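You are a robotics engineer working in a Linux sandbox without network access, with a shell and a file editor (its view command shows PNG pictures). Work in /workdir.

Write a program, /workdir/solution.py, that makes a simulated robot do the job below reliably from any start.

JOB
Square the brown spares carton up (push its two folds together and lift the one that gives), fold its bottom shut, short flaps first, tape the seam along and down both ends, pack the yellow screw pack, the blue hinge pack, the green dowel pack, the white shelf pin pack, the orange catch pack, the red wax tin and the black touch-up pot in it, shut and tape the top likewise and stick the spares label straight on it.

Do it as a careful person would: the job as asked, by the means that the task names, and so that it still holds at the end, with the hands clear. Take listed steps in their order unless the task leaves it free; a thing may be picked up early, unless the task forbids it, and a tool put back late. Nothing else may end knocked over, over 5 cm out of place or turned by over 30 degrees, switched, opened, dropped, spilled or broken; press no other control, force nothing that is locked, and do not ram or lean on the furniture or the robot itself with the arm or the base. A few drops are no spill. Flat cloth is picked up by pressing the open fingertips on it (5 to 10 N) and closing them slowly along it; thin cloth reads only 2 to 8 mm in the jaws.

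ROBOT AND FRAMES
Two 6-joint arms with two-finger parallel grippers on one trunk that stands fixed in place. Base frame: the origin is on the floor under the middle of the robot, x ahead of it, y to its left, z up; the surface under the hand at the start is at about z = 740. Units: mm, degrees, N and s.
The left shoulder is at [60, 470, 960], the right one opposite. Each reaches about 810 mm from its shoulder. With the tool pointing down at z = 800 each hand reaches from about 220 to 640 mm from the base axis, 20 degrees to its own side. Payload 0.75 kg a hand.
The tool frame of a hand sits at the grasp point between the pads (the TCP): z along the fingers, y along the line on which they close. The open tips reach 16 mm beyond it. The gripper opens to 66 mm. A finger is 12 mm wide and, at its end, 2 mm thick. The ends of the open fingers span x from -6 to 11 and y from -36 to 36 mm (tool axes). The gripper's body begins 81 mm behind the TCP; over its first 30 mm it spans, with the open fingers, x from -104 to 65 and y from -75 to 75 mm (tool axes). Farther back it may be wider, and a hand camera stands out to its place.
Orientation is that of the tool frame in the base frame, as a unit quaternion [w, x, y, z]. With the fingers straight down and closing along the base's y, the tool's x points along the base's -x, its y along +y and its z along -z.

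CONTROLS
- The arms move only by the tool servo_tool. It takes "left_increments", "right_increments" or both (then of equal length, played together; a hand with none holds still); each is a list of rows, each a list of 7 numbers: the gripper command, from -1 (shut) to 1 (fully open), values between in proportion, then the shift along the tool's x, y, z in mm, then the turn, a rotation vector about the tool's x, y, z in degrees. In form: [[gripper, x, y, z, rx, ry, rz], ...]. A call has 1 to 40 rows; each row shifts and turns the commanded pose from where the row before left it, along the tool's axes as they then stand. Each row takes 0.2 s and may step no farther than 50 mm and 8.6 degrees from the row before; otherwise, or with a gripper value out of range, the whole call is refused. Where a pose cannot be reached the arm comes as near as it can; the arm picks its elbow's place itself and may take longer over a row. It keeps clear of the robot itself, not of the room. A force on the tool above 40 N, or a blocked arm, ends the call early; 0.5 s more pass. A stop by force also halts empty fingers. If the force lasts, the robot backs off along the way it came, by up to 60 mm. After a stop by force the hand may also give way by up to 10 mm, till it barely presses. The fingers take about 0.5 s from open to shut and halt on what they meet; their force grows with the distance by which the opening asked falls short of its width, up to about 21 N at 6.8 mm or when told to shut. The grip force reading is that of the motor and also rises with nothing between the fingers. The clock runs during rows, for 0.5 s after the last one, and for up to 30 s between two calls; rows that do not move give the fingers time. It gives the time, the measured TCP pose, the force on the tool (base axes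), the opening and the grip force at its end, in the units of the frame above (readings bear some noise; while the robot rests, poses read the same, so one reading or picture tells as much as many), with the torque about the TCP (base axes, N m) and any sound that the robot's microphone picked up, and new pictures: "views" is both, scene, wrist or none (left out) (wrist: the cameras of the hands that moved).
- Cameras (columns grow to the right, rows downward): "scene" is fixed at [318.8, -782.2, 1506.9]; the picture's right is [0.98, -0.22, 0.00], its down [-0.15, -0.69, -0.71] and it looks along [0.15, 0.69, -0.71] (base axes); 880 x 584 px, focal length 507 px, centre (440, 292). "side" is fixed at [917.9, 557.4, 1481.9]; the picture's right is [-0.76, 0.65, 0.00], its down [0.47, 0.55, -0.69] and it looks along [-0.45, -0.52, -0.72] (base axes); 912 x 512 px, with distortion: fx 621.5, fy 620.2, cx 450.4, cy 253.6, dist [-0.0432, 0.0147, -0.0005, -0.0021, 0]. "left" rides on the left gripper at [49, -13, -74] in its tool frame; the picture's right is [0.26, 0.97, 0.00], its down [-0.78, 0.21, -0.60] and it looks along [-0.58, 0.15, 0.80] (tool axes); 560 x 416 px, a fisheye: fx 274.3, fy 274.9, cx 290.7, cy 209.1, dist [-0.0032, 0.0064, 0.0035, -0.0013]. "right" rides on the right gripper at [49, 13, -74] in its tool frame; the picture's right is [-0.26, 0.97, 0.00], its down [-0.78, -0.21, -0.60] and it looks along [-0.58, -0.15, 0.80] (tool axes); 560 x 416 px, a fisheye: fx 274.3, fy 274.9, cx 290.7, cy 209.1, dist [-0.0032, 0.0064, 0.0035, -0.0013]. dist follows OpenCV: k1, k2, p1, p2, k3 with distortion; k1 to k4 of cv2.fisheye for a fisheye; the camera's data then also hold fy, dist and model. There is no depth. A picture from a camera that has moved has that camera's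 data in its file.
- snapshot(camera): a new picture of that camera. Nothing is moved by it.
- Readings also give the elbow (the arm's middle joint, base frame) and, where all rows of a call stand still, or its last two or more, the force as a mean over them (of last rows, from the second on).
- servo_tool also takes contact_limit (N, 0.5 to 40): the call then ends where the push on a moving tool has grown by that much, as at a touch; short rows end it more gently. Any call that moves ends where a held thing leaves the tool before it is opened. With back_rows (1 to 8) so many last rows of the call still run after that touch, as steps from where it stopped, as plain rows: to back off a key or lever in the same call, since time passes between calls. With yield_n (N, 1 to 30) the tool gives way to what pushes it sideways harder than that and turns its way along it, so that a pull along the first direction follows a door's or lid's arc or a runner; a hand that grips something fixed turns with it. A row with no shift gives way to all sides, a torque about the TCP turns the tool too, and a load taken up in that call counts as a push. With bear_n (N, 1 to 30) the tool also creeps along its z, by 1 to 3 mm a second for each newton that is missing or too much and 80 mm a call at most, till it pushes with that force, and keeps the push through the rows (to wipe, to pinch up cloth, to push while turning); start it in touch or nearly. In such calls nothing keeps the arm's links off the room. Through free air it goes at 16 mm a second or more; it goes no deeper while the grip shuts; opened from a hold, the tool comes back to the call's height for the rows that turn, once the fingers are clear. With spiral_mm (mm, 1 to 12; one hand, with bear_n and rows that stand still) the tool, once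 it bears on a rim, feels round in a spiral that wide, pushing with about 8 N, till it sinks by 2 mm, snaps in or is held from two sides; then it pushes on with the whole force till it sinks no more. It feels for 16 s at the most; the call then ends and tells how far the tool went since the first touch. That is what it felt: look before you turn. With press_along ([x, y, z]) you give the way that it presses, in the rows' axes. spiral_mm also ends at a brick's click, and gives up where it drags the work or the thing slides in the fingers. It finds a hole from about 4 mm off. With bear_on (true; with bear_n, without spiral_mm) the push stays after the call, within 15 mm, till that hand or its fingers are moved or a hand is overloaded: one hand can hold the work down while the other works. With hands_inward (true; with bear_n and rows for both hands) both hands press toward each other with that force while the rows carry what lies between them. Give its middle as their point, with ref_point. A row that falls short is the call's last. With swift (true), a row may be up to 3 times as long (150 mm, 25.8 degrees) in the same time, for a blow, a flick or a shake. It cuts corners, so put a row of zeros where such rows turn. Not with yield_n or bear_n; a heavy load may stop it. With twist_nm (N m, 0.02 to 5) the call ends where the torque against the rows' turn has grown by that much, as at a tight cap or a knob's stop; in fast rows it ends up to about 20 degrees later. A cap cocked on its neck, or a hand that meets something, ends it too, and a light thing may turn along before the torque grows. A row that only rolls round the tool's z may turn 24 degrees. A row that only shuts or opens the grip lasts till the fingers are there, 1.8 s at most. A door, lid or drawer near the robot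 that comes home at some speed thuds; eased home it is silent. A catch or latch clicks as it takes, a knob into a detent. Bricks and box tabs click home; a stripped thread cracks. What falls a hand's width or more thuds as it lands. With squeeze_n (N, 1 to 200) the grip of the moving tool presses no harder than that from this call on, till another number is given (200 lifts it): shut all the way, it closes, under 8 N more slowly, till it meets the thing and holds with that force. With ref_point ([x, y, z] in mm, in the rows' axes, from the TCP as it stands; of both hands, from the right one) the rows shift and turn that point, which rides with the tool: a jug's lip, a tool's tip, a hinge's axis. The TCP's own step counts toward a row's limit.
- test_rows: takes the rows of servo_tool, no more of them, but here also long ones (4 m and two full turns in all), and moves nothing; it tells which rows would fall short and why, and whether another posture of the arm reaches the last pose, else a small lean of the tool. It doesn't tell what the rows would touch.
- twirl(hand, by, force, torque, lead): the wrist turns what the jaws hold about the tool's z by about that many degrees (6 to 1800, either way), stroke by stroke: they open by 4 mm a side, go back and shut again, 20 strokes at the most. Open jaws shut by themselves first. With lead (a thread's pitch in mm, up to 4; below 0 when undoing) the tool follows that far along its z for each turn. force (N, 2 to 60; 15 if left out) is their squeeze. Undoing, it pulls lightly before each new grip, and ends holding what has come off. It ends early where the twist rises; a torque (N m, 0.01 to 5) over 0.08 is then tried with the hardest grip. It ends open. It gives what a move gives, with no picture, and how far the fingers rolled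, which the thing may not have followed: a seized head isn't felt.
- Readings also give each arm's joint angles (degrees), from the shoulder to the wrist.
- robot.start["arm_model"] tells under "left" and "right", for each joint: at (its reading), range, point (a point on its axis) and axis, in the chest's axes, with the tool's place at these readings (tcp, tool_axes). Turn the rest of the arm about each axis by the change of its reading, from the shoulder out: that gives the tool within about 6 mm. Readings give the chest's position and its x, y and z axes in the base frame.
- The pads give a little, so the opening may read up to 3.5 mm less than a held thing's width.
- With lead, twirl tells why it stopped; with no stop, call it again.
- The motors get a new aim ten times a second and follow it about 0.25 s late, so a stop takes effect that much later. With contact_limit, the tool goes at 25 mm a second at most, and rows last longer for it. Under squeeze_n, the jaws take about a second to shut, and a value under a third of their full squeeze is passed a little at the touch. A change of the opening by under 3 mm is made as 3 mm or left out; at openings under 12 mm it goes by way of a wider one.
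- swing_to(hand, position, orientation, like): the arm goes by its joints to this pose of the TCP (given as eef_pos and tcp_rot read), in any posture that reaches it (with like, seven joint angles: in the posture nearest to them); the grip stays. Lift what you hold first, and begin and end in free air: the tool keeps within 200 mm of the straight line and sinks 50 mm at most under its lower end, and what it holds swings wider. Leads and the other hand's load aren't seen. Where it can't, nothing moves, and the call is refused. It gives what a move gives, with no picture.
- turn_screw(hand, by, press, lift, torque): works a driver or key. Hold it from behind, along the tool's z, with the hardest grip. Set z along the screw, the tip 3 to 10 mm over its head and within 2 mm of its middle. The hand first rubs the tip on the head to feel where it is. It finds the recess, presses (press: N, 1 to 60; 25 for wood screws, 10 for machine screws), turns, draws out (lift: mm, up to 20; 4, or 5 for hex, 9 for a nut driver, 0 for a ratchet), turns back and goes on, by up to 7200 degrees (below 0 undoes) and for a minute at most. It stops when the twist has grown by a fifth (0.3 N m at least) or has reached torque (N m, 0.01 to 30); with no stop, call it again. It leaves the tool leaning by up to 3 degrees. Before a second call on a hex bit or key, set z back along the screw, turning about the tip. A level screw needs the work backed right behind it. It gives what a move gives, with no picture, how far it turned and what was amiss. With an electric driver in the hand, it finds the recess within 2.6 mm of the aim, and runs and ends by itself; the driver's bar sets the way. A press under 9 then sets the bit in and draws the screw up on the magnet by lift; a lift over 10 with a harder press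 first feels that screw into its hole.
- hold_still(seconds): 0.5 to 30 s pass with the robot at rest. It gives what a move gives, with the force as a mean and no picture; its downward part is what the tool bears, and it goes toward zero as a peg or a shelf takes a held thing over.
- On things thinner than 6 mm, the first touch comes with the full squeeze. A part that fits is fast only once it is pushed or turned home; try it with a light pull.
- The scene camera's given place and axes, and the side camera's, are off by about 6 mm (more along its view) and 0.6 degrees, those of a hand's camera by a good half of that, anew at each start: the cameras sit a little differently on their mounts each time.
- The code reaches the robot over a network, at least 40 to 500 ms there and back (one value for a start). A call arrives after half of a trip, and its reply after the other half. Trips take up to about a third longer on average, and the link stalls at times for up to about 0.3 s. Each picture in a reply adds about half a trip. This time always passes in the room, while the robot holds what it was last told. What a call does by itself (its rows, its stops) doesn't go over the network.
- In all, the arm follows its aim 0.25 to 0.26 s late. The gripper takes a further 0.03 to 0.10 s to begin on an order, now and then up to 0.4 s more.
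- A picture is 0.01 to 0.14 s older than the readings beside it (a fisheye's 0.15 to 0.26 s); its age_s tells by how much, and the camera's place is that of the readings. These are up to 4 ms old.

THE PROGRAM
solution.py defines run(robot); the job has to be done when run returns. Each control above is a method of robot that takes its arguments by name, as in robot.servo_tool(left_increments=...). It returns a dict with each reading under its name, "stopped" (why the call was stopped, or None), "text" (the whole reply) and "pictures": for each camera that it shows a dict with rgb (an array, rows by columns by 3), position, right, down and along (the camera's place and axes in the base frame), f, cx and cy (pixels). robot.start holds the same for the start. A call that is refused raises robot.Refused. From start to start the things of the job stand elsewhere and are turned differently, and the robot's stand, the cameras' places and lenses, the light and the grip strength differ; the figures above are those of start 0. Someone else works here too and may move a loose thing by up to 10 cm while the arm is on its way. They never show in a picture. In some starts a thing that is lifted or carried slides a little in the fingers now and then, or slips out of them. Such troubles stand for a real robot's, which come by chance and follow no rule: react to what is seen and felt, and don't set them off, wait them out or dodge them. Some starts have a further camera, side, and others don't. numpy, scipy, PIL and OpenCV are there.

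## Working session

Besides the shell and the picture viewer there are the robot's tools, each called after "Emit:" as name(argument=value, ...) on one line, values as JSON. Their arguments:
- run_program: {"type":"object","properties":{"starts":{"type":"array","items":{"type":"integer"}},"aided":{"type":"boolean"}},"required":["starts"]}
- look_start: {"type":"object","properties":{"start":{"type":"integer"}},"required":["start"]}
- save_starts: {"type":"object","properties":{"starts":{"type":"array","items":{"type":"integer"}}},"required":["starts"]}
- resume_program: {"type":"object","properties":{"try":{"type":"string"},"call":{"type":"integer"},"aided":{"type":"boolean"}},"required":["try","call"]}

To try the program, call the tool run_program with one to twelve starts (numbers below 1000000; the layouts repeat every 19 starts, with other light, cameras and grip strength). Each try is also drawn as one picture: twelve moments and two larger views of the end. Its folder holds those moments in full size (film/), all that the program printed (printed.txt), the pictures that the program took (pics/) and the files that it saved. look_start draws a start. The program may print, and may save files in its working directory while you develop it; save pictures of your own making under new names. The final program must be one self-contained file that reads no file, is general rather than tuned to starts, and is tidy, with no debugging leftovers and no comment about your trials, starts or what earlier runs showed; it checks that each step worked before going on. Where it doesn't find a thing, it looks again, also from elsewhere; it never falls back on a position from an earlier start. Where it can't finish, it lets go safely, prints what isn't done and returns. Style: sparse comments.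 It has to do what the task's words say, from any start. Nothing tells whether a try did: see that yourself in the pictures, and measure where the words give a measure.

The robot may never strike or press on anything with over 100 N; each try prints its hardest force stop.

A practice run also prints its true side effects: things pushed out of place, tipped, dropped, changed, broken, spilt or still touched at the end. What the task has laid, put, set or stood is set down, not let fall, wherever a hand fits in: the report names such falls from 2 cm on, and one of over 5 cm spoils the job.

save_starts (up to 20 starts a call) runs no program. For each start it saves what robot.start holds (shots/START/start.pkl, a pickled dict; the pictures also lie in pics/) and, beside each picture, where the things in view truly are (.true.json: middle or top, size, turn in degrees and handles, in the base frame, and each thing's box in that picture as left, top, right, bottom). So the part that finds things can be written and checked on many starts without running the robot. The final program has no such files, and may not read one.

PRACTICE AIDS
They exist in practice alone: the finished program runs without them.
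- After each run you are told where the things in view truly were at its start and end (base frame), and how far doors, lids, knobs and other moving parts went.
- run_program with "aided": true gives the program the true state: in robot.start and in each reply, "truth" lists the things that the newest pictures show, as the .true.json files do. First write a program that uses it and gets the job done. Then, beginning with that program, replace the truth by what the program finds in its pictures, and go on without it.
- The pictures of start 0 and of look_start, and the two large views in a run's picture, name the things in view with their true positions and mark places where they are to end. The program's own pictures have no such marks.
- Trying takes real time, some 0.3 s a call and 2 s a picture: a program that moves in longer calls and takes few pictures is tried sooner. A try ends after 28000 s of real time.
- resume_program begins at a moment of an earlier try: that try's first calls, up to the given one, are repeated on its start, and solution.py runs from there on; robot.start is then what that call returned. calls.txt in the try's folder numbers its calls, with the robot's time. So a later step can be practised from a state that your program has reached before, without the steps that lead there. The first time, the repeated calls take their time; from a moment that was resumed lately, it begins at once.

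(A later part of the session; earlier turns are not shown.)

```bash
cd /workdir; cat p3_job.py
```

```text
# ---------------------------------------------------------------- handling the carton

def drag_flat(bot, C, goal):
    """Slides the flat carton with a fingertip of each hand."""
    def press(pose, up=0, force=0, pull=0):
        way = {}
        for h, spot in zip(HANDS, ((-40, -20, 12), (210, -20, 15))):
            R, path = tool(pose[2] + 90 + 25 * SIDE[h], 15), Place(goal, TABLE).at(*spot) - C.at(*spot)
            way[h] = (tip_at(Place(pose, TABLE + up).at(*spot), R), R, -1, pull * unit(path) - Z * force)
        return way
    bot.go(press(C.pose, 140), press(C.pose, 25), settle=1)
    bot.go(press(C.pose), press(C.pose, 0, 6), step=6)
    bot.go(*(press(p, 0, 6, 2.5) for p in steps(C.pose, goal, 8)), step=8, turn=2)
    bot.go(press(goal, 2), press(goal, 60), step=12)


def square_up(bot, C):
    """The left hand pins the lower flap's ledge, lightly or it would dig in; the right pushes the far fold in and lifts it."""
    RL = frame(-Z * cs(46) + C.b * sn(46), x=-C.a)

    def ledge(v, z, force=0):
        return tip_at(C.at(20, v, z), RL, -2), RL, -1, -Z * force

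    def fork(s, z, lean):
        R = frame(-Z * cs(lean) - C.a * sn(lean), x=-C.b)
        return tip_at(C.at(s, -40, z), R, -33), R, 1

    def arc(t):
        return fork(120 + 160 * cs(t) + CARD * sn(t), CARD + 160 * sn(t) - CARD * cs(t), min(14 + 0.6 * t, 50 + 0.1 * t))
    bot.go({'left': ledge(-148, 60), 'right': fork(296, 75, 14)})
    bot.go({'left': ledge(-146, 7), 'right': fork(297, 3.5, 14)}, step=12, settle=3)
    bot.move('left', ledge(-131, 6.5), ledge(-126, 4), ledge(-126, 3.5, 6), step=3)
    C = Place((*C.at(0, 8, 0)[:2], C.yaw), TABLE)
    bot.move('right', fork(284, 3.5, 14), fork(282, 20, 16), *map(arc, steps(8, 32, 8)), step=4)
    gives = opens(bot, C)
    if gives:
        bot.move('right', *map(arc, steps(32, 138, 8)), step=8)
        bot.wait(15)
    bot.move('right', *map(arc, steps(138, 62, 8) if gives else steps(32, 0, 8)), step=10)
    bot.move('left', ledge(-134, 4), ledge(-146, 12), step=4)
    bot.go({'left': ledge(-150, 35), 'right': bot.shifted('right', vec(0, -12, 30))},
           {'left': (vec(290, C.o[1], 860),), 'right': bot.shifted('right', vec(0, -50, 110))}, {'left': (vec(280, C.o[1] + 10, 990),)})
    return gives


def opens(bot, C):
    views = shoot(bot, [*HANDS, *bot.fixed])
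    return fit(lambda x: carton_shape(x, 'bottom', True), (*C.pose, 30, 0, 0, 0, 0), (6, 6, 3, 6, 0, 0, 0, 0), views)[1] > 0.0


def stand_up(bot, C, pose):
    """Takes the lying carton by the two short flaps that face the robot and stands it with them up."""
    def pinch(c, yaw, pitch, depth=15, grip=-1, slant=0):
        Rc = rot(Z, yaw) @ rot(X, -pitch)
        R = frame(Rc @ vec(0, cs(15), -sn(15)), y=-Rc[:, 0])
        return {h: (c + Rc @ vec(SIDE[h] * LONG + slant, depth - 133.5, 30), R, grip) for h in HANDS}
    c, slant, rim = C.at(0, 0, 88.5), 117 * cs(C.shear), RIM[C.end]
    out = pinch(c, C.yaw, 0, -26, 1, slant)
    bot.go({h: (p + vec(-10, -40 * SIDE[h], 140), R, 1) for h, (p, R, _) in out.items()})
    bot.go(out, settle=1)
    bot.go(pinch(c, C.yaw, 0, 15, 1, slant), step=10)
    bot.jaws(HANDS, -1)
    if min(arm.width for arm in bot.arm.values()) < 1.2:
        raise Stuck('a short flap was missed')
    keys = np.array([[*c, C.yaw, 0], [*c + 25 * Z, C.yaw, 0], [c[0] - 15, c[1] / 2, 915, -90, 30],
                     [410, 0, 917, -90, 60], [*pose[:2], 900, -90, 90], [*pose[:2], rim - 28, pose[2], 90], [*pose[:2], rim - 51, pose[2], 90]])
    way = [k for a, b in zip(keys, keys[1:]) for k in steps(a, b, 10)]
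    bot.go(pinch(c, C.yaw, 0), *(pinch(k[:3], *k[3:]) for k in way), step=12, turn=4, hold=2)
    bot.jaws(HANDS, 0)
    bot.go(pinch(keys[-1, :3], pose[2], 90, -35, 0), step=12)


def fold_short(bot, B, start, most):
    """Bends both short flaps past flat, so that they stay nearly shut."""
    def push(t, out=0, up=0, bent=0):
        way = {}
        for h in HANDS:
            o = B.a * SIDE[h]
            along, face = Z * cs(t) - o * sn(t), o * cs(t) + Z * sn(t)
            R = frame(-Z * cs(20) - o * sn(20), x=-o)
            p = B.o + o * (LONG + out) + Z * (up - 4) + 66 * along + 1.7 * face
            way[h] = (tip_at(p - R[:, 0] * 6 * cs(np.clip(t, 0, 90)), R), R, 0.6, -face * 3.5 * bent)
        return way
    bot.go(push(start, 25 - start / 4, 75))
    bot.go(push(start, 16 - start / 3), settle=1)
    bot.go(*(push(t, bent=min(1, (t - start) / 25)) for t in np.r_[start, steps(start, most, 10)]), step=10)
    bot.wait(15)
    bot.go(*(push(t) for t in steps(most, 50, 12)), push(45, up=75), step=15)


def spread(bot, B, short):
    """Bends a pair of top flaps outward, to make room for the hand."""
    def push(t, inside=0, up=0, force=0):
        way = {}
        for h in HANDS:
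            o = SIDE[h] * (B.a if short else -B.b)
            along, face = Z * cs(t) + o * sn(t), Z * sn(t) - o * cs(t)
            R = frame(-Z * cs(12) - B.a * SIDE[h] * sn(12), x=-o) if short else tool(B.yaw + 90 + 90 * SIDE[h], 35)
            p = B.o + o * ((LONG if short else WIDE) - inside) + Z * (up - 4 * short) + 66 * along + (3 + 7 * cs(t)) * face
            way[h] = (tip_at(p, R), R, 0.6 if short else -1, -face * force)
        return way
    bot.go(push(0, 15, 70))
    bot.go(push(0, 15), settle=1)
    bot.go(*(push(t, force=(3 if short else 5) * min(1, t / 25)) for t in np.r_[0, steps(0, 88, 8)]), step=8, hold=15)
    bot.go(*(push(t) for t in steps(88, 25, 12)), push(25, up=70), step=15)


def carry(bot, B, pose, weight, splayed=0):
    """Lifts the carton by its two long flaps, first raising them if they are splayed, and sets it down at another pose."""
    def pinch(pose, up=0, grip=-1, force=0, out=0, bent=splayed > 0):
        P, way = Place(pose, B.o[2]), {}
        for h, lean in zip(HANDS, (30, 14)):
            a, o = P.a * SIDE[h], -P.b * SIDE[h]
            way[h] = (P.o + a * 28 + o * (WIDE + out) + Z * (74 + up), frame(-Z * cs(lean) - a * sn(lean), x=a), grip, Z * force / 2 - o * 4 * bent)
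        return way

    def arc(pose, t, clear=0, up=0):
        return pinch(pose, FLAP * (cs(t) - 1) + up, 1, 0, max(0, FLAP * sn(t) - 30 + clear), np.clip((splayed - t) / 35, 0, 1))
    bot.go(arc(B.pose, splayed, 18, 70))
    bot.go(arc(B.pose, splayed, 18), step=12, settle=1)
    if splayed:
        bot.go(*(arc(B.pose, t) for t in np.linspace(splayed, 20, 6)), pinch(B.pose, 0, 1), step=8)
    bot.jaws(HANDS, -1, squeeze_n=200)
    if min(arm.width for arm in bot.arm.values()) < 1.2:
        raise Stuck('a long flap was missed')
    bot.go(pinch(B.pose, 12, force=weight), *(pinch(p, 12, force=weight) for p in steps(B.pose, pose, 10)), step=10, turn=4)
    bot.go(pinch(pose), step=4, settle=1, tol=2)
    bot.jaws(HANDS, 1)
    bot.go(*(arc(pose, t) for t in np.linspace(0, splayed, 6)), arc(pose, splayed, 12, 60), step=12)


def fold_long(bot, B, start):
    """Pushes both long flaps shut, then holds them with the two fingers of the left hand."""
    tools = {'left': tool(B.yaw - 45, 38), 'right': tool(B.yaw + 90, 30)}

    def push(t, out=0, up=0, force=0):
        way = {}
        for h, R in tools.items():
            o = -B.b * SIDE[h]
            along, face = Z * cs(t) - o * sn(t), o * cs(t) + Z * sn(t)
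            p = B.o + o * (WIDE + out) + Z * up + 56 * along + (3 + 3 * cs(t)) * face
            way[h] = (tip_at(p, R), R, -1, -face * force)
        return way
    bot.go(push(start, 25 - start * 0.6, 80))
    bot.go(push(start, 16 - start * 0.7), settle=1)
    for a, z in ((start, 30), (30, 55), (55, 78)):
        bot.go(*(push(t, force=6.5 * min(1, (t - start) / (20 - start / 2))) for t in steps(a, z, 6)), step=6, settle=2, tol=2.5)
    bot.go(push(84, force=7), push(90, force=11), step=6)
    bot.wait(12)
    bot.left.trim *= 0
    bot.move('left', push(90)['left'], push(70, up=70)['left'], hold_shut(B, 8, 95))
    bot.move('left', hold_shut(B, 8, 66), settle=1)
    bot.move('left', hold_shut(B, 0, 30, 3), hold_shut(B, 0, 4, 10), step=6)
    bot.right.trim *= 0
    bot.go({'right': push(90)['right'], 'left': hold_shut(B, 0, 4, 20)}, {'right': push(90, up=25)['right']},
           {'right': push(90, 50, 110)['right']})


def hold_shut(B, v, z, force=0):
    R = tool(B.yaw - 20, 38)
    return tip_at(B.at(-68, v, z), R), R, 1, -Z * force


def squeeze(c, yaw, roll=0, tilt=0, force=0, out=0, grip=1):
    """Fingertips on both end walls, on the line through c. They only grip when nearly head-on."""
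    Rc, way = rot(Z, yaw) @ rot(X, -roll), {}
    for h in HANDS:
        n, w = -SIDE[h] * Rc[:, 0], Rc[:, 2]
        R = frame(n * cs(tilt) - w * sn(tilt), x=-n * sn(tilt) - w * cs(tilt))
        way[h] = (tip_at(c - n * (LONG + 3 + out), R), R, grip, n * force)
    return way


def slide(bot, B, pose):
    """Turns the carton between the hands, pushes it lengthwise to the pose and turns it again."""
    def hold(k, tilt=60, force=0, out=0, up=0):
        return squeeze(vec(k[0], k[1], B.o[2] - 40 + up), k[2], 0, tilt, force, out)
    course = np.clip(-90 + wrap(heading(pose - B.pose) + 90, 180), -108, -50)
    end = B.pose[:2] + vec(cs(course), sn(course)) * (pose[1] - B.pose[1]) / sn(course)
    keys = np.array([B.pose, [*B.pose[:2], course], [*end, course], [*end, pose[2]]])
    bot.go(hold(keys[0], 75, out=25, up=90))
    bot.go(hold(keys[0], out=22), hold(keys[0], out=2), step=10)
    for a, b in zip(keys, keys[1:]):
        bot.go(hold(a, force=6), *(hold(k, force=6) for k in steps(a, b, 8)), step=8, turn=4)
    bot.go(hold(keys[-1], out=2), hold(keys[-1], out=25), hold(keys[-1], 75, out=30, up=90), step=12)


def lay_down(bot, B, pose):
    """Lifts the taped carton and lays it on its side, the open end toward the robot."""
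    def hold(k, force=8, out=0, tilt=0):
        return squeeze(k[:3], k[3], k[4] + 20, tilt, force, out, 0.4)
    c, end = B.at(0, -50, -50), vec(*pose[:2], TABLE + WIDE + 51)
    keys = np.array([[*c, B.yaw, 0], [*c + 30 * Z, B.yaw, 0], [*(c + end)[:2] / 2, 935, -90, 45], [*end + 30 * Z, -90, 90], [*end, -90, 90]])
    bot.go(hold(keys[0], 0, 30, 8), hold(keys[0], 0, 10, 5), step=15, settle=1)
    bot.go(hold(keys[0], 0), hold(keys[0]), step=3)
    for a, b in zip(keys, keys[1:]):
        bot.go(*(hold(k) for k in steps(a, b, 10)), step=10, turn=4)
    bot.go(hold(keys[-1], 0), hold(keys[-1], 0, 25), step=6)
    bot.go(hold(keys[-1] + vec(-30, 0, 110, 0, 0), 0, 45))


# ---------------------------------------------------------------- the tape gun

ROLLER, GUN_MASS_AT, GUN_WEIGHT = vec(235, -31, 0), vec(120, 8, -3), 4.5  # from the middle of the handle
SPLAY = 38  # angle between the fingers and the handle while the gun hangs


class Gun:
    """Where the gun lay, and how it sits in the jaws: the grip point in its own frame and its angle to the fingers."""

    def __init__(self, home, arm):
        self.home, self.roll_offset, self.grip, self.splay = home, arm.offset[5], vec(-13, 0, -9), SPLAY

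    def hand(self, roller, yaw, lean=0, push=NO_FORCE):
        """The waypoint that puts the roller there and presses with push; the gun twists in the jaws under load."""
        G = rot(Z, yaw) @ rot(Y, 90) @ rot(Z, lean)
        p = roller + G @ (self.grip - ROLLER)
        moment = (np.cross(roller - p, push) + np.cross(G @ (GUN_MASS_AT - self.grip), Z * GUN_WEIGHT)) / 1000
        R = rot(G[:, 2], 7.5 * np.tanh(moment @ G[:, 2] / 0.55)) @ frame(G @ vec(cs(self.splay), 0, -sn(self.splay)), y=-G[:, 1])
        return p + G[:, 1] * 2.5 * (push @ G[:, 1]), R, -1, np.r_[push + Z * GUN_WEIGHT, moment]

    def on(self, B, a, z, lean=0, along=0, up=0, v=0):
        """The roller at a place on the carton, the lean changed as far as the reach requires."""
        ways = [self.hand(B.at(a, v, z), B.yaw - 90, lean + k, B.a * along + Z * up) for k in (range(16) if a > 0 else range(0, -6, -1))]
        return next((w for w in ways if stretch('right', *w[:2]) < 588), ways[-1])

    def resting(self, pitch, lean, x):
        """The waypoint with the nose on the board and the handle raised, canted or swung to keep the wrist off its stop."""
        rise, raised = 258 * sn(pitch) - 12 * sn(pitch) ** 2 + 29 * (cs(pitch) - 1), min(1, pitch / 40)
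        for k in np.arange(0, 20, 0.5):
            p = self.home.at(x, 240 * cs(pitch) * sn(k * raised), rise)
            R = rot(self.home.a, k * (raised - 1)) @ tool(self.home.yaw - k * raised, lean, 180)
            if -170 < ik('right', p, R)[5] - self.roll_offset < 0:
                break
        return p, R, -1, Z * min(pitch / 6, 2 + pitch / 45)

    def way_to(self, B):
        turns = np.linspace(self.home.yaw - 20, B.yaw - 90, 6)
        spots = np.linspace(vec(370, -380, 1100), vec(430, -370, 1100), 6)
        return [(p, tool(yaw, 16 - self.splay, 180), -1, Z * GUN_WEIGHT) for p, yaw in zip(spots, turns)] + [self.on(B, 185, 865 - B.o[2])]


def take_gun(bot, gun):
    """Grips the handle from above and lifts it, so that the gun pivots nose down in the jaws."""
    G, R = gun.home, gun.resting(0, 6, 0)[1]
    bot.move('right', (G.at(0, 20, 150), tool(G.yaw - 25, 10, 180), 0.7), (G.at(0, 0, 45), rot(Z, -5) @ R), settle=1)
    bot.move('right', (G.o, R), step=10, settle=1)
    bot.jaws(['right'], -1)
    if not 18 < bot.right.width < 28:
        raise Stuck('the tape gun was missed')
    back = (370 - G.o[0]) / G.a[0]
    way = [gun.resting(p, min(6, 90 - SPLAY - p), back * p / 74) for p in steps(0, 74, 8)]
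    bot.move('right', *way, (way[-1][0] + 70 * Z, rot(Z, -5) @ way[-1][1], -1, Z * GUN_WEIGHT), step=10, turn=3)


def put_gun(bot, B, gun):
    way = [gun.resting(p, 6 + p / 8, 250 * (1 - cs(p))) for p in np.linspace(56, 0, 8)]
    bot.move('right', *gun.way_to(B)[::-1], (way[0][0] + 80 * Z, rot(Z, -5) @ way[0][1]), step=20, turn=5)
    bot.move('right', *way, (gun.home.at(0, 0, -3),), step=10, turn=3, hold=2)
    bot.jaws(['right'], 0.7)
    bot.move('right', (gun.home.at(0, 0, 45), rot(Z, -5) @ way[-1][1]), (gun.home.at(0, 20, 150), tool(gun.home.yaw - 25, 10, 180)), step=15)


def steady(B, z, force=0):
    R = tool(B.yaw - 40, 42)
    return tip_at(B.at(15, 62, z), R), R, -1, -Z * force


def see_grip(bot, gun):
    """Measures how the gun sits in the jaws."""
    def model(x):
        G = bot.right.R @ frame(vec(cs(x[2]), 0, -sn(x[2])), y=-Y) @ rot(Z, x[3])
        return gun_shape(bot.right.p - G @ vec(x[0], 0, x[1]), G)
    x, sharp = fit(model, (gun.grip[0], gun.grip[2], gun.splay, 0), (5, 4, 5, 4), shoot(bot, ['right', *bot.fixed]))
    gun.grip, gun.splay = vec(x[0], 0, x[1]), x[2]


def tape(bot, B, gun):
    """Starts the tape on the far end wall, rolls it along the seam and cuts it on the near one. Corners are taken in the air."""
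    def roll(*spots, step=5, **options):
        bot.move('right', *(gun.on(B, *s) for s in spots), step=step, turn=3, hold=2, **options)
    low = -44 if B.end == 'top' else -58
    bot.move('right', *gun.way_to(B), step=20, turn=5)
    for push in (3, 4, 5):
        roll((160, low, 3), step=10, settle=1)
        see_grip(bot, gun)
        roll((148, low, 3), step=10, settle=1)
        a, free, bot.heard = 135, bot.right.width, []
        gun.splay -= 2
        roll((a, low, 3), (a, low, 3, -push))
        while bot.right.width < free + 0.8 and a > 120:
            a -= 4
            roll((a, low, 3, -push))
        roll((a, low + 10, 3, -push, 1))
        roll((a, low + 20, 4, -push, 1))
        roll((a, -12, 5, -push, 1))
        roll((140, -10, 5))
        if 'rip' in bot.heard:
            break
    else:
        raise Stuck('the tape did not stick')
    roll((144, 6, 7))
    see_grip(bot, gun)
    roll((134, 23, 7), (108, 23, 2), settle=1)
    roll((108, 14, 0), (108, 14, 0, 0, -7))
    if bot.right.miss[2] < -8:
        raise Stuck('the roller missed the top of the carton')
    roll((96, 14, -1, -1.2, -7), (0, 14, -4, -1.2, -7))
    bot.move('left', hold_shut(B, 0, 4), hold_shut(B, 0, 50), (B.at(-100, 200, 110),))
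    roll((-85, 14, -6, -1.2, -7))
    bot.move('left', (B.at(-20, 200, 110), steady(B, 0)[1], -1), steady(B, 50))
    bot.move('left', steady(B, 3), steady(B, 3, 12), step=8)
    roll((-106, 14, -6, -1.2, -7))
    roll((-112, 14, -6, 0, -2), (-116, 24, -6))
    see_grip(bot, gun)
    roll((-130, 24, 18), (-142, 16, 34))
    roll((-152, 0, 46), (-154, -24, 53))
    roll((-134, -18, 53), (-134, -18, 53, 3))
    roll((-134, -30, 53, 3, -1))
    roll((-134, low - 3, 53, 3, -1))
    roll((-134, low - 3, 45, 3, 0))
    roll((-134, low - 3, 35, 2, 0))
    roll((-165, low + 2, 30))
    bot.move('left', steady(B, 3), steady(B, 70), (B.at(-20, 200, 110),), REST['left'])
    bot.move('right', gun.on(B, -170, 45, 5), gun.on(B, -20, 45, 0, v=-60), gun.on(B, 170, 45, 0, v=-130), step=20, turn=5)


# ---------------------------------------------------------------- the spares and the label

# place in the carton, low things where the short flaps dip in; lean of the hand; grip off the middle
BERTHS = {'yellow screw pack': ((-4, -33, 0), 25, 0), 'blue hinge pack': ((-71, 33, 0), -10, 18),
          'green dowel pack': ((12, 33, 0), 25, 0), 'white shelf pin pack': ((-80, -33, 0), -10, 12),
          'orange catch pack': ((76, -33, 0), 28, -12), 'red wax tin': ((82, 33, 0), 28, 0),
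          'black touch-up pot': ((-4, -30, 35), 25, 0)}


def pack(bot, B, name, P):
    """Takes one of the spares from about the place P and sets it down in the carton."""
    (length, width, height), ((a, b, z), lean, off) = SPARES[name][0], BERTHS[name]
    hold = vec(off, 0, height - 1)

    def grasp(P):
        G = rot(Z, (-90 if length == width else -90 + wrap(P.yaw + 90, 180)) + 180 * (lean < 0))
        return P.o + G @ hold, G @ tool(0, lean)
    p, R = grasp(P)
    p, R = grasp(see_spare(bot, name, P, [{'left': (p - 165 * R[:, 2], R, 1)}, *above('left', P.o)]))
    bot.move('left', (p + 45 * Z, R), settle=2)
    bot.move('left', (p, R), step=12, settle=1, tol=2)
    bot.jaws(['left'], -1, squeeze_n=12)
    if abs(bot.left.width - width + 1) > 5:
        raise Stuck(f'the {name} was missed')
    high = np.r_[p[:2], 918 + height], R
    cant = 0 if z else 16 * np.sign(b)
    G = B.R @ rot(X, cant)
    q, R = B.at(a, b, FLOOR - B.o[2] + z + 2 + width / 2 * abs(sn(cant))) + G @ hold, G @ tool(0, lean)
    over = np.r_[(q - B.R @ vec(a / 4, b / 3, 0))[:2], 918 + height], R
    bot.move('left', (p + 30 * Z,), high, over, step=20)
    bot.move('left', (q + 45 * Z, R), step=15, settle=2)
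    bot.move('left', (q, R), step=8, settle=1)
    bot.jaws(['left'], min(1, (width + 12) / 33 - 1))
    bot.move('left', (q - R[:, 2] * 25,), over, step=20)


def nip(P, x, z=0, grip=-1, y=0):
    """The right hand reaching in low, one finger over the other."""
    R = frame(P.a * cs(30) - Z * sn(30), x=-P.b)
    return tip_at(P.at(x, y, z), R), R, grip


def dab(P, x, y, z, force=0):
    R = tool(P.yaw - 90, 20)
    return tip_at(P.at(x, y, z), R), R, -1, -Z * force


def take_label(bot, L):
    """Nips the end that stands out of the feeder and peels the label off; the wrist has to flip over for that."""
    bot.move('right', (L.at(-75, 0, 95), tool(0, 15, 90), 0))
    bot.flip('right', *nip(L, -75, 65)[:2], True)
    bot.move('right', nip(L, -75, 6, 0), step=15, settle=2)
    bot.move('right', nip(L, -44, 0, 0), step=6, settle=2)
    bot.jaws(['right'], -1)
    bot.move('right', nip(L, -46, 10), nip(L, -50, 40), step=4)
    bot.move('right', nip(L, -50, 65), step=10)


def lay_label(bot, L, P):
    """The label hangs from the fingers: its free end lands first, and the left hand pins it while the right lets go."""
    bot.move('right', nip(L, -50, 100, y=20), nip(L, -50, 120, y=120), nip(P, -30, 110, y=-200), nip(P, -15, 95), step=15, settle=2)
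    for x, z in ((-15, 75), (-22, 60), (-30, 45), (-38, 28), (-43, 12), (-44, 6)):
        bot.move('right', nip(P, x, z), step=5, settle=1)
    bot.move('left', dab(P, 0, 190, 110), dab(P, 20, 30, 70), dab(P, 20, 0, 15), settle=1)
    bot.move('left', dab(P, 20, 0, 1), dab(P, 20, 0, 1, 6), step=4)
    bot.move('right', nip(P, -44, 11, -0.55), hold=4)
    bot.move('right', nip(P, -66, 11, -0.55), nip(P, -80, 14, -0.55), step=3)
    bot.move('right', nip(P, -80, 70, -0.55), nip(P, -30, 100, y=-200), step=15)
    bot.move('left', dab(P, 20, 0, 1), dab(P, 20, 0, 15), step=6)


def press_label(bot, P):
    """Dabs the label down all over; wiping would drag the carton along."""
    for y, way in ((-9, -1), (9, 1), (27, -1), (-27, 1)):
        bot.move('left', *(dab(P, x * way, y, *at) for x in np.linspace(-48, 48, 6) for at in ((12,), (1, 3), (1, 6), (1, 3), (12,))), step=20)
```

```bash
cd /workdir; cat devrun.py exp.py build.py; cat vt.py; cat t11.py; cat t13.py; cat tr.py; cat mk.py; ls runs | tail -30; df -h . | tail -1
```

```text
"dev only: truth, logs of views, state log for resume"
import pickle,glob,copy,os,time,traceback
np.set_printoptions(precision=1,suppress=True,linewidth=200)
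LOG=[]; T={}; NOW={}; MODE={'eyes':'truth'}; COUNT=[0]
def _shoot(bot,cameras):
    out=[]; NOW.clear()
    for name in cameras:
        r=bot.robot.snapshot(camera=name); NOW.update({t['name'].replace('brown spares carton ','').replace('brown spares ',''):t for t in r.get('truth',[])})
        out.append(View(bot,name,r['pictures'][name])); out[-1].raw=r['pictures'][name]
    T.update(NOW); LAST[:]=out; return out
LAST=[]; shoot=_shoot
def keep(bot,what,views,**k):
    COUNT[0]+=1; os.makedirs('looks',exist_ok=True)
    raw=[(v.name,{**v.raw,'rgb':cv2.imencode('.png',v.rgb)[1]},v.arms) for v in views]
    pickle.dump(dict(what=what,views=raw,offset={h:a.offset for h,a in bot.arm.items()},stand=bot.left.stand,mount=bot.mount,gain=bot.gain,truth=dict(NOW),t=bot.reply['t'],step=MODE.get('step'),hand=(bot.right.p,bot.right.R),**k),open('looks/%03d.pkl'%COUNT[0],'wb'))
def true_carton(end,lying,guess):
    c=lambda k:vec(*T[k]['centre']); K=NOW; yaw=T['carton']['yaw']; x=vec(*guess)
    x[2]=yaw=guess[2]+wrap(yaw-guess[2],180); R=rot(Z,yaw); sh=T['right wall']['now'] if 'right wall' in T else 90
    if lying: mid=c('carton'); x[3]=sh
    else:
        s=1 if end=='bottom' else -1; mid=c('carton')+s*87*(R[:,1]*sn(sh)+R[:,0]*cs(sh)); x[3]=sh
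    x[:2]=mid[:2]
    for k,t in T.items():
        if k.endswith(end+' flap'):
            v=(vec(*t['pivot'])-mid)@R; i=int(v[0]>0 if not lying else k[0]=='r') if k[0] in 'lr' else 2+int(v[2]>87 if lying and end=='bottom' else v[2]>-87 if lying else v[1]>0); x[4+i]=t['now']
    return x
def true_x(what,guess):
    if what=='flat carton': t=T['carton']; return vec(*t['centre'][:2],t['yaw'])
    if what=='carton': return true_carton(*MODE['carton'],guess)
    if what=='label': t=T['spares label']; return vec(*t['centre'][:2],t['yaw']+90,FEEDER)
    if what=='tape gun': t=T['red carton tape gun']; return vec(*t['handles'][0][:2],t['yaw'])
    t=T[what]; return vec(*t['centre'][:2],guess[2]+wrap(t['yaw']-guess[2],180)*('pack' in what),t['foot_top_z'][0])
_find,_see_carton,_see_grip,_locate,_bearings=find,see_carton,see_grip,locate_spare,get_bearings
def find(bot,what,model,guess,spread,posts,cameras=(),*a,**k):
    if MODE['eyes']=='truth':
        withdraw(bot,posts[0]); shoot(bot,[*{*posts[0],*cameras},*bot.fixed]); x=tr=true_x(what,guess); say(what,'true',tr,'-guess',(tr-guess)[:3])
    else:
        try: x=_find(bot,what,model,guess,spread,posts,cameras,*a,**k)
        except Stuck: keep(bot,what,LAST,guess=guess,carton=MODE.get('carton'),true=None); raise
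        tr=true_x(what,guess) if T else None; say(what[:10],x.round().astype(int).tolist(),'e',None if tr is None else (x-tr).round().astype(int).tolist(),'%.2f %.2f'%(DBG['agree'],DBG['sharp']))
    keep(bot,what,LAST,guess=guess,carton=MODE.get('carton'),true=tr); return x
def see_carton(bot,C,*a,**k): MODE['carton']=(C.end,C.lying); return _see_carton(bot,C,*a,**k)
def gun_in_hand(bot):
    t=T['red carton tape gun']; H=np.array(t['handles'][0]); d=np.array(t['centre'])-H
    y=-bot.right.R[:,1]; e=d-y*(d@y); ang=np.degrees(np.arctan2(d@y,norm(e)))-10.7
    x=unit(e)*cs(ang)+y*sn(ang); y=unit(y-x*(x@y)); G=np.c_[x,y,np.cross(x,y)]
    return H,G,ang,np.degrees(np.arctan2(-bot.right.R[:,2]@G[:,2],bot.right.R[:,2]@unit(e))),(bot.right.p-H)@G
def see_grip(bot,gun):
    guess=(gun.grip[0],gun.grip[2],gun.splay,0)
    if MODE['eyes']=='truth': shoot(bot,['right',*bot.fixed])
    else: _see_grip(bot,gun)
    tr=None
    if T:
        H,G,tw,phi,grip=gun_in_hand(bot); tr=vec(grip[0],grip[2],phi,tw)
        if MODE['eyes']=='truth': gun.splay,gun.grip=phi,grip*vec(1,0,1)
    say('grip',gun.grip[::2],round(gun.splay,1),tr,bot.right.width); keep(bot,'grip',LAST,guess=guess,true=tr)
_opens=opens
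def opens(bot,C):
    r=_opens(bot,C); keep(bot,'opens',LAST,guess=C.pose); sh=T['right wall']['now'] if T else 30; say('opens',r,'true',sh,'tip',bot.left.p+bot.left.R@vec(0,-2,16)); return sh>20
def locate_spare(name,views):
    if name==next(iter(SPARES)): keep(JOB.bot,'spares',views)
    return Place(true_x(name,(0,0,-90)),BOARD) if MODE['eyes']=='truth' else _locate(name,views)
def get_bearings(bot):
    t=time.process_time(); views=_bearings(bot); keep(bot,'tour',views); say('cal',bot.left.offset,bot.right.offset,bot.left.stand,bot.fixed,'like %.2f'%DBG['likeness'].min(),'cpu %.0f'%(time.process_time()-t)); return views
_send=Body.send; FILM={}
def _traced(bot,rows,**o):
    try: _send(bot,rows,**o)
    finally:
        r=bot.reply; fr=[f for f in traceback.extract_stack() if f.name not in('go','move','roll','jaws','_traced','withdraw')][-1]; st=MODE.get('step',(0,''))
        f=open('trace.txt','a'); f.write('%.1f %s %s | %s\n'%(r['t'],fr.name,fr.line[:60],' | '.join('%s %s miss %s F %s w %.1f'%(h[0],bot.arm[h].p,bot.arm[h].miss,vec(*r[h+'_contact_force']).round().astype(int).tolist(),bot.arm[h].width) for h in rows)+' '+str(r.get('heard') or '')+' '+str(r['stopped'] or '')))
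        if fr.name in FILM:
            keepl=list(LAST); now=dict(NOW); v=shoot(bot,[c for c in FILM[fr.name] if c in bot.mount][:2]); os.makedirs('reel',exist_ok=True)
            for w in v: cv2.imwrite('reel/%06.1f_%s.jpg'%(r['t'],w.name),w.rgb[...,::-1],[1,92])
            pickle.dump(dict(truth=dict(NOW),hands={h:(a.p,a.R) for h,a in bot.arm.items()},cams={w.name:(w.p,w.R,w.f,w.c) for w in v}),open('reel/%06.1f.pkl'%r['t'],'wb'))
            if 'carton' in NOW: f.write('      carton %s yaw %.0f %s\n'%(vec(*T['carton']['centre']),T['carton']['yaw'],[(k[:12],round(t['now'])) for k,t in NOW.items() if 'now' in t and ('right wall' in k or MODE.get('carton',('bottom',))[0]+' flap' in k)]))
            if fr.name in('tape','take_gun','put_gun') and 'red carton tape gun' in NOW:
                H,G,tw,phi,grip=gun_in_hand(bot); B=JOB.carton; f.write('      roller %s grip %s phi %.1f twist %.1f\n'%((H+G@ROLLER-B.o)@B.R,grip,phi,tw))
            LAST[:]=keepl; NOW.clear(); NOW.update(now)
        f.close()
Body.send=_traced
def say(*a):
    b=JOB.bot; h=[k for k in b.heard if k]; print('%4.0f'%b.reply['t'],*a,*([h] if h and h!=MODE.get('heard') else [])); MODE['heard']=h
def mark(name):
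    bot=JOB.bot; st={k:v for k,v in vars(JOB).items() if k!='bot'}; bs={k:v for k,v in vars(bot).items() if k not in('robot','reply','arm','left','right','views')}
    pk=lambda v:('@',type(v).__name__,{k:pk(w) for k,w in vars(v).items()}) if isinstance(v,(Place,Gun)) else {k:pk(w) for k,w in v.items()} if isinstance(v,dict) else copy.deepcopy(v)
    LOG.append((bot.reply['t'],name,{h:copy.deepcopy(vars(a)) for h,a in bot.arm.items()},dict(T),pk(st),pk(bs))); pickle.dump(LOG,open('log.pkl','wb')); print('MARK',name,'t=%.0f'%bot.reply['t'])
def begin(robot,runs=None):
    "resumes at the mark of these earlier runs whose time and pose match robot.start"
    global JOB
    if robot.start['t']<1: JOB=Job(robot); return 0
    def un(v):
        if isinstance(v,tuple) and v and isinstance(v[0],str) and v[0]=='@': o=object.__new__(globals()[v[1]]); vars(o).update(un(v[2])); return o
        return {k:un(w) for k,w in v.items()} if isinstance(v,dict) else v
    best=(9,)
    for f in sorted(glob.glob('/workdir/runs/*/log.pkl'))[::-1]:
        if int(f.split('/')[-2][:3])<62: continue
        L=pickle.load(open(f,'rb'))
        for i,l in enumerate(L):
            d=abs(l[0]-robot.start['t'])+sum(norm(fk(h,l[2][h]['q'])[0]-robot.start[h+'_eef_pos']) for h in HANDS)
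            if d<best[0]-0.01: best=(d,L[:i+1],f)
    LOG.extend(best[1]); _,name,arms,tr,st,bs=LOG[-1]; print('resumed',name,best[2],best[0])
    JOB=object.__new__(Job); JOB.bot=bot=object.__new__(Body); vars(bot).update(un(bs)); bot.robot=robot; bot.arm={h:Arm(h) for h in HANDS}; bot.left,bot.right=bot.arm['left'],bot.arm['right']
    for h,a in bot.arm.items(): vars(a).update(arms[h])
    vars(JOB).update(un(st)); T.update(tr); bot.wait(0.5); return int(name.split()[0])+1
def play(robot,eyes='truth',last=99):
    MODE['eyes']=eyes
    for i in range(begin(robot),min(last+1,len(STEPS))):
        MODE['step']=(i,STEPS[i])
        try: getattr(JOB,STEPS[i])()
        except Exception as e:
            print('FAILED',i,STEPS[i],repr(e),[(f.name,f.line[:70]) for f in traceback.extract_tb(e.__traceback__)][2:4],'miss',JOB.bot.left.miss,JOB.bot.right.miss); keep(JOB.bot,'failed',shoot(JOB.bot,list(JOB.bot.mount))); return
        if i==0: say('work',JOB.work,'inset',JOB.inset[0],'taping',JOB.taping)
        JOB.bot.heard=[]; JOB.bot.wait(0.5); mark('%d %s'%(i,STEPS[i]))
def run(robot):
    FILM.update(square_up=['side','scene'],tape=['side','scene'],lay_label=['side','scene'])
    play(robot,'eyes')
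import sys
parts=['p1_arm.py','p2_see.py','p2b_shapes.py','p2c_look.py','p3_job.py','p4_run.py']+(['devrun.py','exp.py'] if len(sys.argv)<2 else [])
open('solution.py','w').write('\n\n'.join(open(p).read() for p in parts))
"vision test helpers"
import pickle,time,sys,glob,os
for _f in ('p1_arm.py','p2_see.py','p2b_shapes.py','p2c_look.py'): exec(compile(open(_f).read(),_f,'exec'))
np.set_printoptions(precision=1,suppress=True,linewidth=200)
class Rb: pass
def draw(v,shape,W=400,pad=25):
    E=shape.edges; seen=v.shows(E.mean(1),shape.solids); u=v.pixel(E)
    if seen.sum()<3: lo,hi=np.zeros(2,int),np.array(v.rgb.shape[1::-1])
    else:
        lo,hi=u[seen].reshape(-1,2).min(0)-pad,u[seen].reshape(-1,2).max(0)+pad; c=(lo+hi)/2; r=max((hi-lo)[0],(hi-lo)[1]*4/3)/2; lo,hi=c-[r,r*.75],c+[r,r*.75]
    s=W/(hi[0]-lo[0]); im=cv2.warpAffine((255*(v.rgb[...,::-1]/255.)**0.8).astype(np.uint8),np.array([[s,0,-s*lo[0]],[0,s,-s*lo[1]]]),(W,W*3//4),flags=cv2.INTER_CUBIC)
    for a in (u[seen].mean(1)-lo)*s: cv2.circle(im,(int(a[0]*8),int(a[1]*8)),9,(255,255,0),-1,cv2.LINE_AA,3)
    return im
def sheet(ims,cols,lab=None):
    for i,im in enumerate(ims):
        if lab: cv2.putText(im,str(lab[i]),(3,14),0,0.45,(0,255,255),1)
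    while len(ims)%cols: ims.append(ims[0]*0)
    cv2.imwrite('v/a.png',np.vstack([np.hstack(ims[i:i+cols]) for i in range(0,len(ims),cols)]))
def load(f,fresh=False,cal=None):
    d=pickle.load(open(f,'rb')); bot=Rb(); bot.arm={h:Arm(h) for h in HANDS}; bot.left,bot.right=bot.arm.values(); bot.mount,bot.gain=d['mount'],d['gain']
    for h in HANDS: bot.arm[h].offset=d['offset'][h]*(not fresh); bot.arm[h].stand=d.get('stand',np.zeros(6))*(not fresh)
    if fresh: bot.mount={k:np.zeros(6) for k in bot.mount}; bot.gain={k:np.ones(3) for k in bot.mount}
    cal=os.path.dirname(f)+'/../cal.pkl'
    if not fresh and os.path.exists(cal) and '/062_' in f: bot.left.offset,bot.right.offset,bot.left.stand,bot.mount=pickle.load(open(cal,'rb')); bot.right.stand=bot.left.stand
    views=[]
    for name,raw,arms in d['views']:
        for h,(q,w) in arms.items(): a=bot.arm[h]; a.q,a.width=q,w; a.p,a.R=a.pose(q)
        views.append(View(bot,name,{**raw,'rgb':cv2.imdecode(raw['rgb'],1)}))
    return bot,views,d
def looks(pat,what=None):
    for f in sorted(glob.glob(f'runs/{pat}/looks/*.pkl')):
        if what is None or pickle.load(open(f,'rb'))['what'] in what: yield f
exec(open('vt.py').read())
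ims=[]; lab=[]; I=lambda x:np.round(x).astype(int).tolist()
for f in looks(sys.argv[1],sys.argv[2].split(',')):
    bot,views,d=load(f); w=d['what']; t=time.time(); ranges=(); tr=d['true']
    if len(sys.argv)>3 and sys.argv[3]=='noside': views=[v for v in views if v.name!='side']
    if w=='carton':
        end,lying=d['carton']; m=lambda x:carton_shape(x,end,lying); sp=(12,12,5,5,15,15,15,15); ranges=[(3,range(20,120,6))] if lying else [(k,range(-70,100,9)) for k in(6,7,4,5)]
        if lying and '/062' in f: tr[:2]-=rot(Z,tr[2])[:2,0]*87*cs(tr[3])
    elif w=='flat carton': m,sp=flat_shape,(10,10,5)
    elif w=='label': m,sp=label_shape,(6,6,8,0)
    elif w=='tape gun': m,sp=lambda x:gun_shape(vec(x[0],x[1],HANDLE),rot(Z,x[2])),(8,8,5)
    else: m,sp=lambda x:spare_shape(x,w),(6,6,8*('pack' in w),0)
    out=f'{f[9:16]} {w[:6]} {d["step"][0]}'
    for shift,turn in ((24,6),(150,40)):
        x,ag,sh=match(m,d['guess'],sp,views,shift,turn,ranges); q=ag*sh; out+=' | %s %.2f %.2f'%(I(x if tr is None else x-tr),ag,sh)
        if q>0.28 and 'all' not in sys.argv: break
    print(out,'%.1fs'%(time.time()-t))
    ims+=[draw(v,m(x),300,10) for v in sorted(views,key=lambda v:v.name)[:2]]; lab+=[f'{f[14:16]} {d["step"][1]} {k}' for k in sorted(v.name for v in views)[:2]]
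sheet(ims[:24],6,lab)
"t13.py RUNPAT : pictures of the last look"
exec(open('vt.py').read())
ims=[];lab=[]
for pat in sys.argv[1].split(','):
    f=list(looks(pat))[int(sys.argv[2]) if len(sys.argv)>2 else -1]; bot,views,d=load(f)
    for v in views:
        if len(sys.argv)>3 and v.name not in sys.argv[3].split(','): continue
        ims.append(cv2.resize(v.rgb[...,::-1],(520,370),interpolation=cv2.INTER_AREA)); lab.append(pat+' '+v.name)
sheet(ims,3,lab)
"tr.py RUN_startS t0 t1 [func regex]: compact trace"
import sys,re
on=False
for l in open(f'runs/{sys.argv[1]}/trace.txt'):
    l=l.rstrip()
    if l[0]!=' ':
        m=re.match(r'(\S+) (\S+) (.*?) \| (.*)',l); t=float(m[1]); on=float(sys.argv[2])<=t<=float(sys.argv[3]) and (len(sys.argv)<5 or re.match(sys.argv[4],m[2]))
        if on: s='\n%.0f %s %s'%(t,re.sub(r"bot\.|'|move|\(|\)|,|\*",'',m[3])[:26],re.sub(r' F \[.*?\]','',m[4]) if 'F' not in sys.argv else m[4])
    elif on: s=' '+re.sub(r"\[\(.*\)\]",lambda m:' '.join(re.findall(r"(-?\d+)\)",m[0])) if 'A' in sys.argv else '',l).replace('carton','C').replace('roller','R').replace('grip','g').replace('twist','tw')
    if on: print(re.sub(r'-?\d+\.\d*(?=[ \]])(?=[^\[]*\])',lambda m:'%.0f'%float(m[0]),re.sub(r' +',' ',s)).replace('[ ','[').replace(' ]',']').replace('miss ','m'),end='')
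print()
"mk.py RUN: call numbers of the marks"
import sys,glob,pickle
d=glob.glob('runs/'+sys.argv[1]+'*')[0]; C=[l.split() for l in open(d+'/calls.txt') if l[0].isdigit()]
print(d,[(l[1],next((c[0] for c in C if abs(float(c[1])-l[0])<0.06),None)) for l in pickle.load(open(d+'/log.pkl','rb'))][-int(sys.argv[2]) if len(sys.argv)>2 else -8:])
050_start0
051_start0
052_start0
053_start0
054_start0
055_start0
056_start0
057_start0
058_start0
059_start0
060_start0
061_start0
062_start0
062_start14
062_start2
062_start3
062_start7
062_start9
063_start0
063_start14
063_start3
063_start5
063_start7
063_start9
064_start0
064_start14
064_start3
064_start5
064_start7
064_start9
/dev/vda        252G  5.1G   77G   7% /
```

```bash
cd /workdir; cat dry.py; cat runs/064_start14/printed.txt | cut -c1-260 | head -120
```

```text
"dry.py LAYOUTS [noise]: kinematic stand-in; prints joint margins and clearances per step (worst over layouts)"
from scipy.spatial.distance import cdist
import pickle,sys,os,numpy as np,lays,traceback
for _f in ['p1_arm.py','p2_see.py','p2b_shapes.py','p2c_look.py','p3_job.py','p4_run.py']: exec(compile(open(_f).read(),_f,'exec'))
np.set_printoptions(precision=0,suppress=True,linewidth=200)
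BODY=np.array([(x,y,z) for x in(-20,20) for y in(-75,-37,0,37,75) for z in(-70,-97)]+[(62,y,z) for y in(-25,25) for z in(-66,-88)]+[(x,y,z) for x in(-110,-70) for y in(-21,21) for z in(-95,-132)]+[(42*cs(a),42*sn(a),z) for a in range(0,360,45) for z in(-110,-170,-235)],float)
def fingers(w): return np.array([(x*(6+.38*d),s*(w/2+2+.38*d),16-d) for d in(0,15,30,45,64) for x in(-1,0,1) for s in(-1,1)])
def dist(P,o):
    v=(P-o[0])@rot(Z,o[2]); d=np.abs(v)-o[1] if o[3]=='b' else np.c_[np.hypot(v[:,0],v[:,1])-o[1][0],np.abs(v[:,2])-o[1][2]]
    return (np.linalg.norm(np.maximum(d,0),axis=1)+np.minimum(d.max(1),0)).min()
class Fake:
    class Refused(Exception): pass
    def __init__(s,n):
        s.start=pickle.load(open(f'shots/{n}/start.pkl','rb')); s.pose={h:[vec(*s.start[h+'_eef_pos']),Rotation.from_quat(np.roll(s.start[h+'_tcp_rot'],-1)).as_matrix()] for h in HANDS}; s.t=s.n=s.pics=0; s.fl={h:False for h in HANDS}; s.w=3; s.g={h:66 for h in HANDS}; s.log={}
        s.T=T={**lays.things(0),**lays.things(n)}; t=T['spares label']; s.L=L=Place((*t['centre'][:2],t['yaw']+90),FEEDER); s.G=G=Place((*L.at(-91,118,0)[:2],L.yaw+2),HANDLE)
        s.obs={'plat':(vec(0,0,500),vec(170,900,333),0,'b'),'roll':(G.at(131,29,0),vec(55,55,29),0,'c'),'nose':(G.at(205,-20,0),vec(42,22,30),G.yaw,'b'),'handle':(G.at(8,0,0),vec(64,12,14),G.yaw,'b'),'feeder':(L.at(28,0,-40),vec(60,59,38),L.yaw,'b'),'sheet':(vec(790,30,850),vec(100,220,130),0,'b'),'table':(vec(600,0,700),vec(385,900,40),0,'b')}
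        for k in SPARES: t=T[k]; s.obs[k.split()[0]]=(vec(*t['centre']),vec(*t['size'])/2,t['yaw'],'b' if 'pack' in k else 'c')
    def rep(s):
        r={'t':s.t,'stopped':None,'heard':'rip'}; s.n+=1
        for h,(p,R) in s.pose.items():
            q=ik(h,p,R,s.fl[h]); r.update({h+'_eef_pos':p,h+'_tcp_rot':np.roll(Rotation.from_matrix(R).as_quat(),1),h+'_joint angles':np.insert(q*JOINT_SIGN[h],2,0),h+'_width':s.w})
        return r
    def note(s,k,v): s.log[k]=min(s.log.get(k,999),v)
    def servo_tool(s,**k):
        for i in range(max(len(k.get(h+'_increments',[])) for h in HANDS)):
            PP=[]
            for h in HANDS:
                r=k[h+'_increments'][i] if h+'_increments' in k else None
                if r:
                    assert norm(r[1:4])<50 and norm(r[4:])<8.6,(h,r)
                    p,R=s.pose[h]; s.pose[h]=[p+R@r[1:4],R@spin(r[4:])]; s.g[h]=33*(r[0]+1)
                p,R=s.pose[h]; B=p+BODY@R.T; P=np.vstack([B,p+fingers(s.g[h])@R.T]); PP.append(P)
                if r:
                    q=ik(h,p,R,s.fl[h]); m=np.r_[np.minimum(q-LOW,HIGH-q)]; s.note(h[0]+'q%d'%(m.argmin()+1),m.min()*2); s.note(h[0]+'sing',abs(q[4])*1.5)
                    for name,o in s.obs.items(): s.note(h[0]+':'+name,dist(B if name=='table' else P,o))
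            s.note('hands',cdist(*PP).min()); s.t+=0.2
        s.t+=0.5; return s.rep()
    def swing_to(s,hand,position,orientation,like): s.pose[hand]=[vec(*position),Rotation.from_quat(np.roll(orientation,-1)).as_matrix()]; s.fl[hand]=like[5]<0; return s.rep()
    def hold_still(s,seconds): s.t+=seconds; return s.rep()
def shoot(bot,cams): F.pics+=len(cams); return []
def balance(*a): pass
Arm.miss=np.zeros(3)
def calibrate(bot,v): return {k:999 for k in bot.mount}
class Room:
    def __init__(s,*a): s.edge=EDGE
    def about(s,pose,a,b): P=Place(pose,0); return min((P.at(u,v,0)-F.L.o)@F.L.b-205 for u in a for v in b)
def see_grip(bot,gun): bot.heard.append('rip'); gun.splay=int(os.environ.get('SP',33))
def opens(bot,C): return True
def locate_spare(name,v): t=F.T[name]; return Place((*t['centre'][:2],t['yaw']),BOARD)
def find(bot,what,model,guess,spread,posts,*a,**k):
    for post in posts[:1+ALT]+posts[:ALT]:
        if post: withdraw(bot,post)
    F.pics+=4; x=vec(*guess); F.w=22 if what=='tape gun' else 3
    if what in SPARES: F.w=SPARES[what][0][1]; F.obs.pop(what.split()[0],0)
    elif what=='label': x[:3]=F.L.pose
    elif what=='flat carton' and x[0]==430: t=F.T['brown spares carton']; x[:3]=*t['centre'][:2],t['yaw']
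    elif 'carton' in what: x[:3]+=rng.uniform(-1,1,3)*NOISE*vec(1,1,.3)*(.4 if 'flat' in what else 1)
    return x
NOISE=float(sys.argv[2]); ALT=int(os.environ.get('ALT',0)); W={}
for n in eval(sys.argv[1]):
    rng=np.random.default_rng(n); EDGE=(220,255,293)[n%3]; F=Fake(n); job=Job(F)
    for i,name in enumerate(STEPS):
        F.log={}
        try: getattr(job,name)()
        except (Stuck,AssertionError) as e: print(n,EDGE,i,name,e,[(f.name,f.lineno) for f in traceback.extract_tb(e.__traceback__) if 'p3' in f.filename or 'p2c' in f.filename][:2]); break
        for k,v in F.log.items(): W.setdefault((i,name),{}).setdefault(k,[]).append((round(v),n))
    print(n,'t%.0f calls%d pics%d'%(F.t,F.n,F.pics),end='; ')
print()
for s,d in W.items(): print(*s,*['%s=%d@%d'%(k,*min(v)) for k,v in d.items() if min(v)[0]<16])
 117 cal [ 1.1 -0.   0.4 -2.   0.5  2.7] [ 0.9  0.2  0.2 -1.1 -2.   1.7] [-0.2 -0.7 -0.2 -0.1 -0.2 -0.4] ['scene', 'side'] like 0.80 cpu 13
 132 label [423, -475, 9, 824] e [3, -1, 1, 0] 0.95 0.54
 136 flat carto [403, 39, -78] e [2, -3, 0] 0.90 0.88
 136 work [482.  89. -90.] inset 0.0 taping [ 358. -113.  -29.]
MARK 0 look_around t=140
 163 flat carto [481, 86, -90] e [1, -2, 0] 0.90 0.82
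 186 opens True true 29.0 tip [353.3  69.2 741.7]
 232 carton [487, 95, -89, 92, 0, 1, 0, 0] e [1, 1, 1, -2, 0, 1, 0, 0] 0.89 0.59
MARK 1 square t=235
 269 carton [368, -1, -90, 89, 2, 2, 1, 1] e [1, -2, 0, 0, 1, 2, 1, 1] 0.96 0.67
MARK 2 stand t=275
 320 carton [369, 0, -89, 90, 84, 84, -1, 1] e [1, -2, 0, 0, -1, -1, -1, 1] 0.92 0.72
MARK 3 short_flaps t=326
 352 carton [358, -112, -29, 89, 84, 84, -2, 1] e [2, -2, 0, 0, -1, -1, -1, 0] 0.87 0.65
MARK 4 to_taping t=357
 404 carton [363, -107, -31, 90, 88, 92, 89, 89] e [1, -2, 0, 1, -2, 2, -1, -1] 0.88 0.71
MARK 5 long_flaps t=410
 415 tape gun [315, -372, 10] e [1, -2, 0] 0.77 0.81
 449 grip [-6.4 -6.7] 36.1 [-8.2 -7.  36.6 -0.5] 21.6
 465 grip [-9.4 -6.8] 34.8 [-11.   -7.3  35.    0.6] 21.7 ['rip', 'rip']
 498 grip [-9.2 -6.4] 34.9 [-11.7  -6.1  35.   -1. ] 21.7 ['rip', 'rip', 'rip', 'rip', 'rip', 'rip', 'rip', 'rip', 'rip']
 577 carton [362, -107, -31, 90, 90, 82, 75, 78] e [1, -1, 0, 1, 0, -8, -15, -13] 0.89 0.59 ['rip', 'rip', 'rip', 'rip', 'rip', 'rip', 'rip', 'rip', 'rip', 'rip', 'rip', 'snap']
MARK 6 tape t=583
 608 carton [478, -2, -92, 90, 78, 80, 85, 75] e [1, -1, 0, 1, -12, -10, -6, -15] 0.94 0.56
MARK 7 slide t=614
 644 carton [482, -5, -89, 91, -1, 3, 7, 0] e [1, -7, 0, 2, -1, 2, 7, -1] 0.97 0.58
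MARK 8 lay_down t=647
 686 carton [363, -23, -90, 91, 2, -2, 3, 1] e [1, -2, 0, 1, 2, -2, 2, 1] 0.95 0.63
MARK 9 stand_again t=691
 722 carton [366, -23, -91, 91, -49, -48, 1, 2] e [2, -5, 0, 1, 0, 1, 0, 1] 0.95 0.65
 747 carton [365, -21, -92, 90, -48, -48, -51, -50] e [0, -4, 0, 1, 1, 1, -52, -1] 0.96 0.69
MARK 10 spread t=751
 766 yellow scr [305, 317, -91, 749] e [-1, -3, 1, 0] 0.51 0.58
 802 blue hinge [316, 417, -99, 749] e [0, -2, 0, 0] 0.86 0.87
 839 green dowe [385, 309, -100, 749] e [0, -3, 1, 0] 0.92 0.70
 876 white shel [395, 409, -90, 749] e [0, -3, 0, 0] 0.95 0.60
 911 orange cat [465, 302, -94, 749] e [0, -2, 0, 0] 0.95 0.84
 947 red wax ti [480, 399, -90, 749] e [0, -4, 0, 0] 0.87 0.70
 978 black touc [545, 298, -90, 749] e [0, -3, 0, 0] 0.86 0.58
1010 carton [361, -22, -92, 90, -48, -48, -50, -50] e [1, -4, 0, 1, 0, 1, -52, -1] 0.92 0.63
MARK 11 pack t=1014
1063 carton [362, -22, -92, 91, 82, 83, -51, -50] e [2, -3, 0, 1, 0, 0, 1, -1] 0.91 0.69
MARK 12 short_flaps t=1068
1098 carton [359, -112, -29, 91, 82, 83, -14, -19] e [4, -3, 0, 2, 0, -1, 0, 1] 0.84 0.74
MARK 13 to_taping t=1103
1153 carton [353, -106, -28, 91, 90, 93, 88, 88] e [2, -2, 0, 1, 0, 3, -2, -2] 0.85 0.78
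MARK 14 long_flaps t=1158
1163 tape gun [318, -373, 8] e [0, -2, -1] 0.65 0.83
1198 grip [-8.4 -7.7] 37.7 [-9.5 -8.  38.  -0.7] 21.6
1215 grip [-10.6  -8.1] 34.1 [-11.3  -7.9  34.7   0.6] 21.7 ['rip', 'rip', 'rip']
1248 grip [-10.2  -8.6] 34.2 [-11.5  -7.9  34.7  -1. ] 21.7 ['rip', 'rip', 'rip', 'rip', 'rip', 'rip', 'rip', 'rip', 'rip', 'rip']
1326 carton [354, -106, -28, 91, 90, 92, 72, 76] e [1, -1, -1, 1, 0, 2, -18, -14] 0.85 0.68 ['rip', 'rip', 'rip', 'rip', 'rip', 'rip', 'rip', 'rip', 'rip', 'rip', 'rip', 'rip', 'snap', 'rip', 'snap', 'rip', 'snap']
MARK 15 tape t=1332
1336 label [422, -475, 9, 824] e [2, -1, 1, 0] 0.96 0.54
1448 carton [353, -106, -28, 90, 91, 93, 87, 87] e [1, -2, -1, 1, 1, 3, -3, -3] 0.80 0.60
MARK 16 stick t=1454
MARK 17 finish t=1460
```

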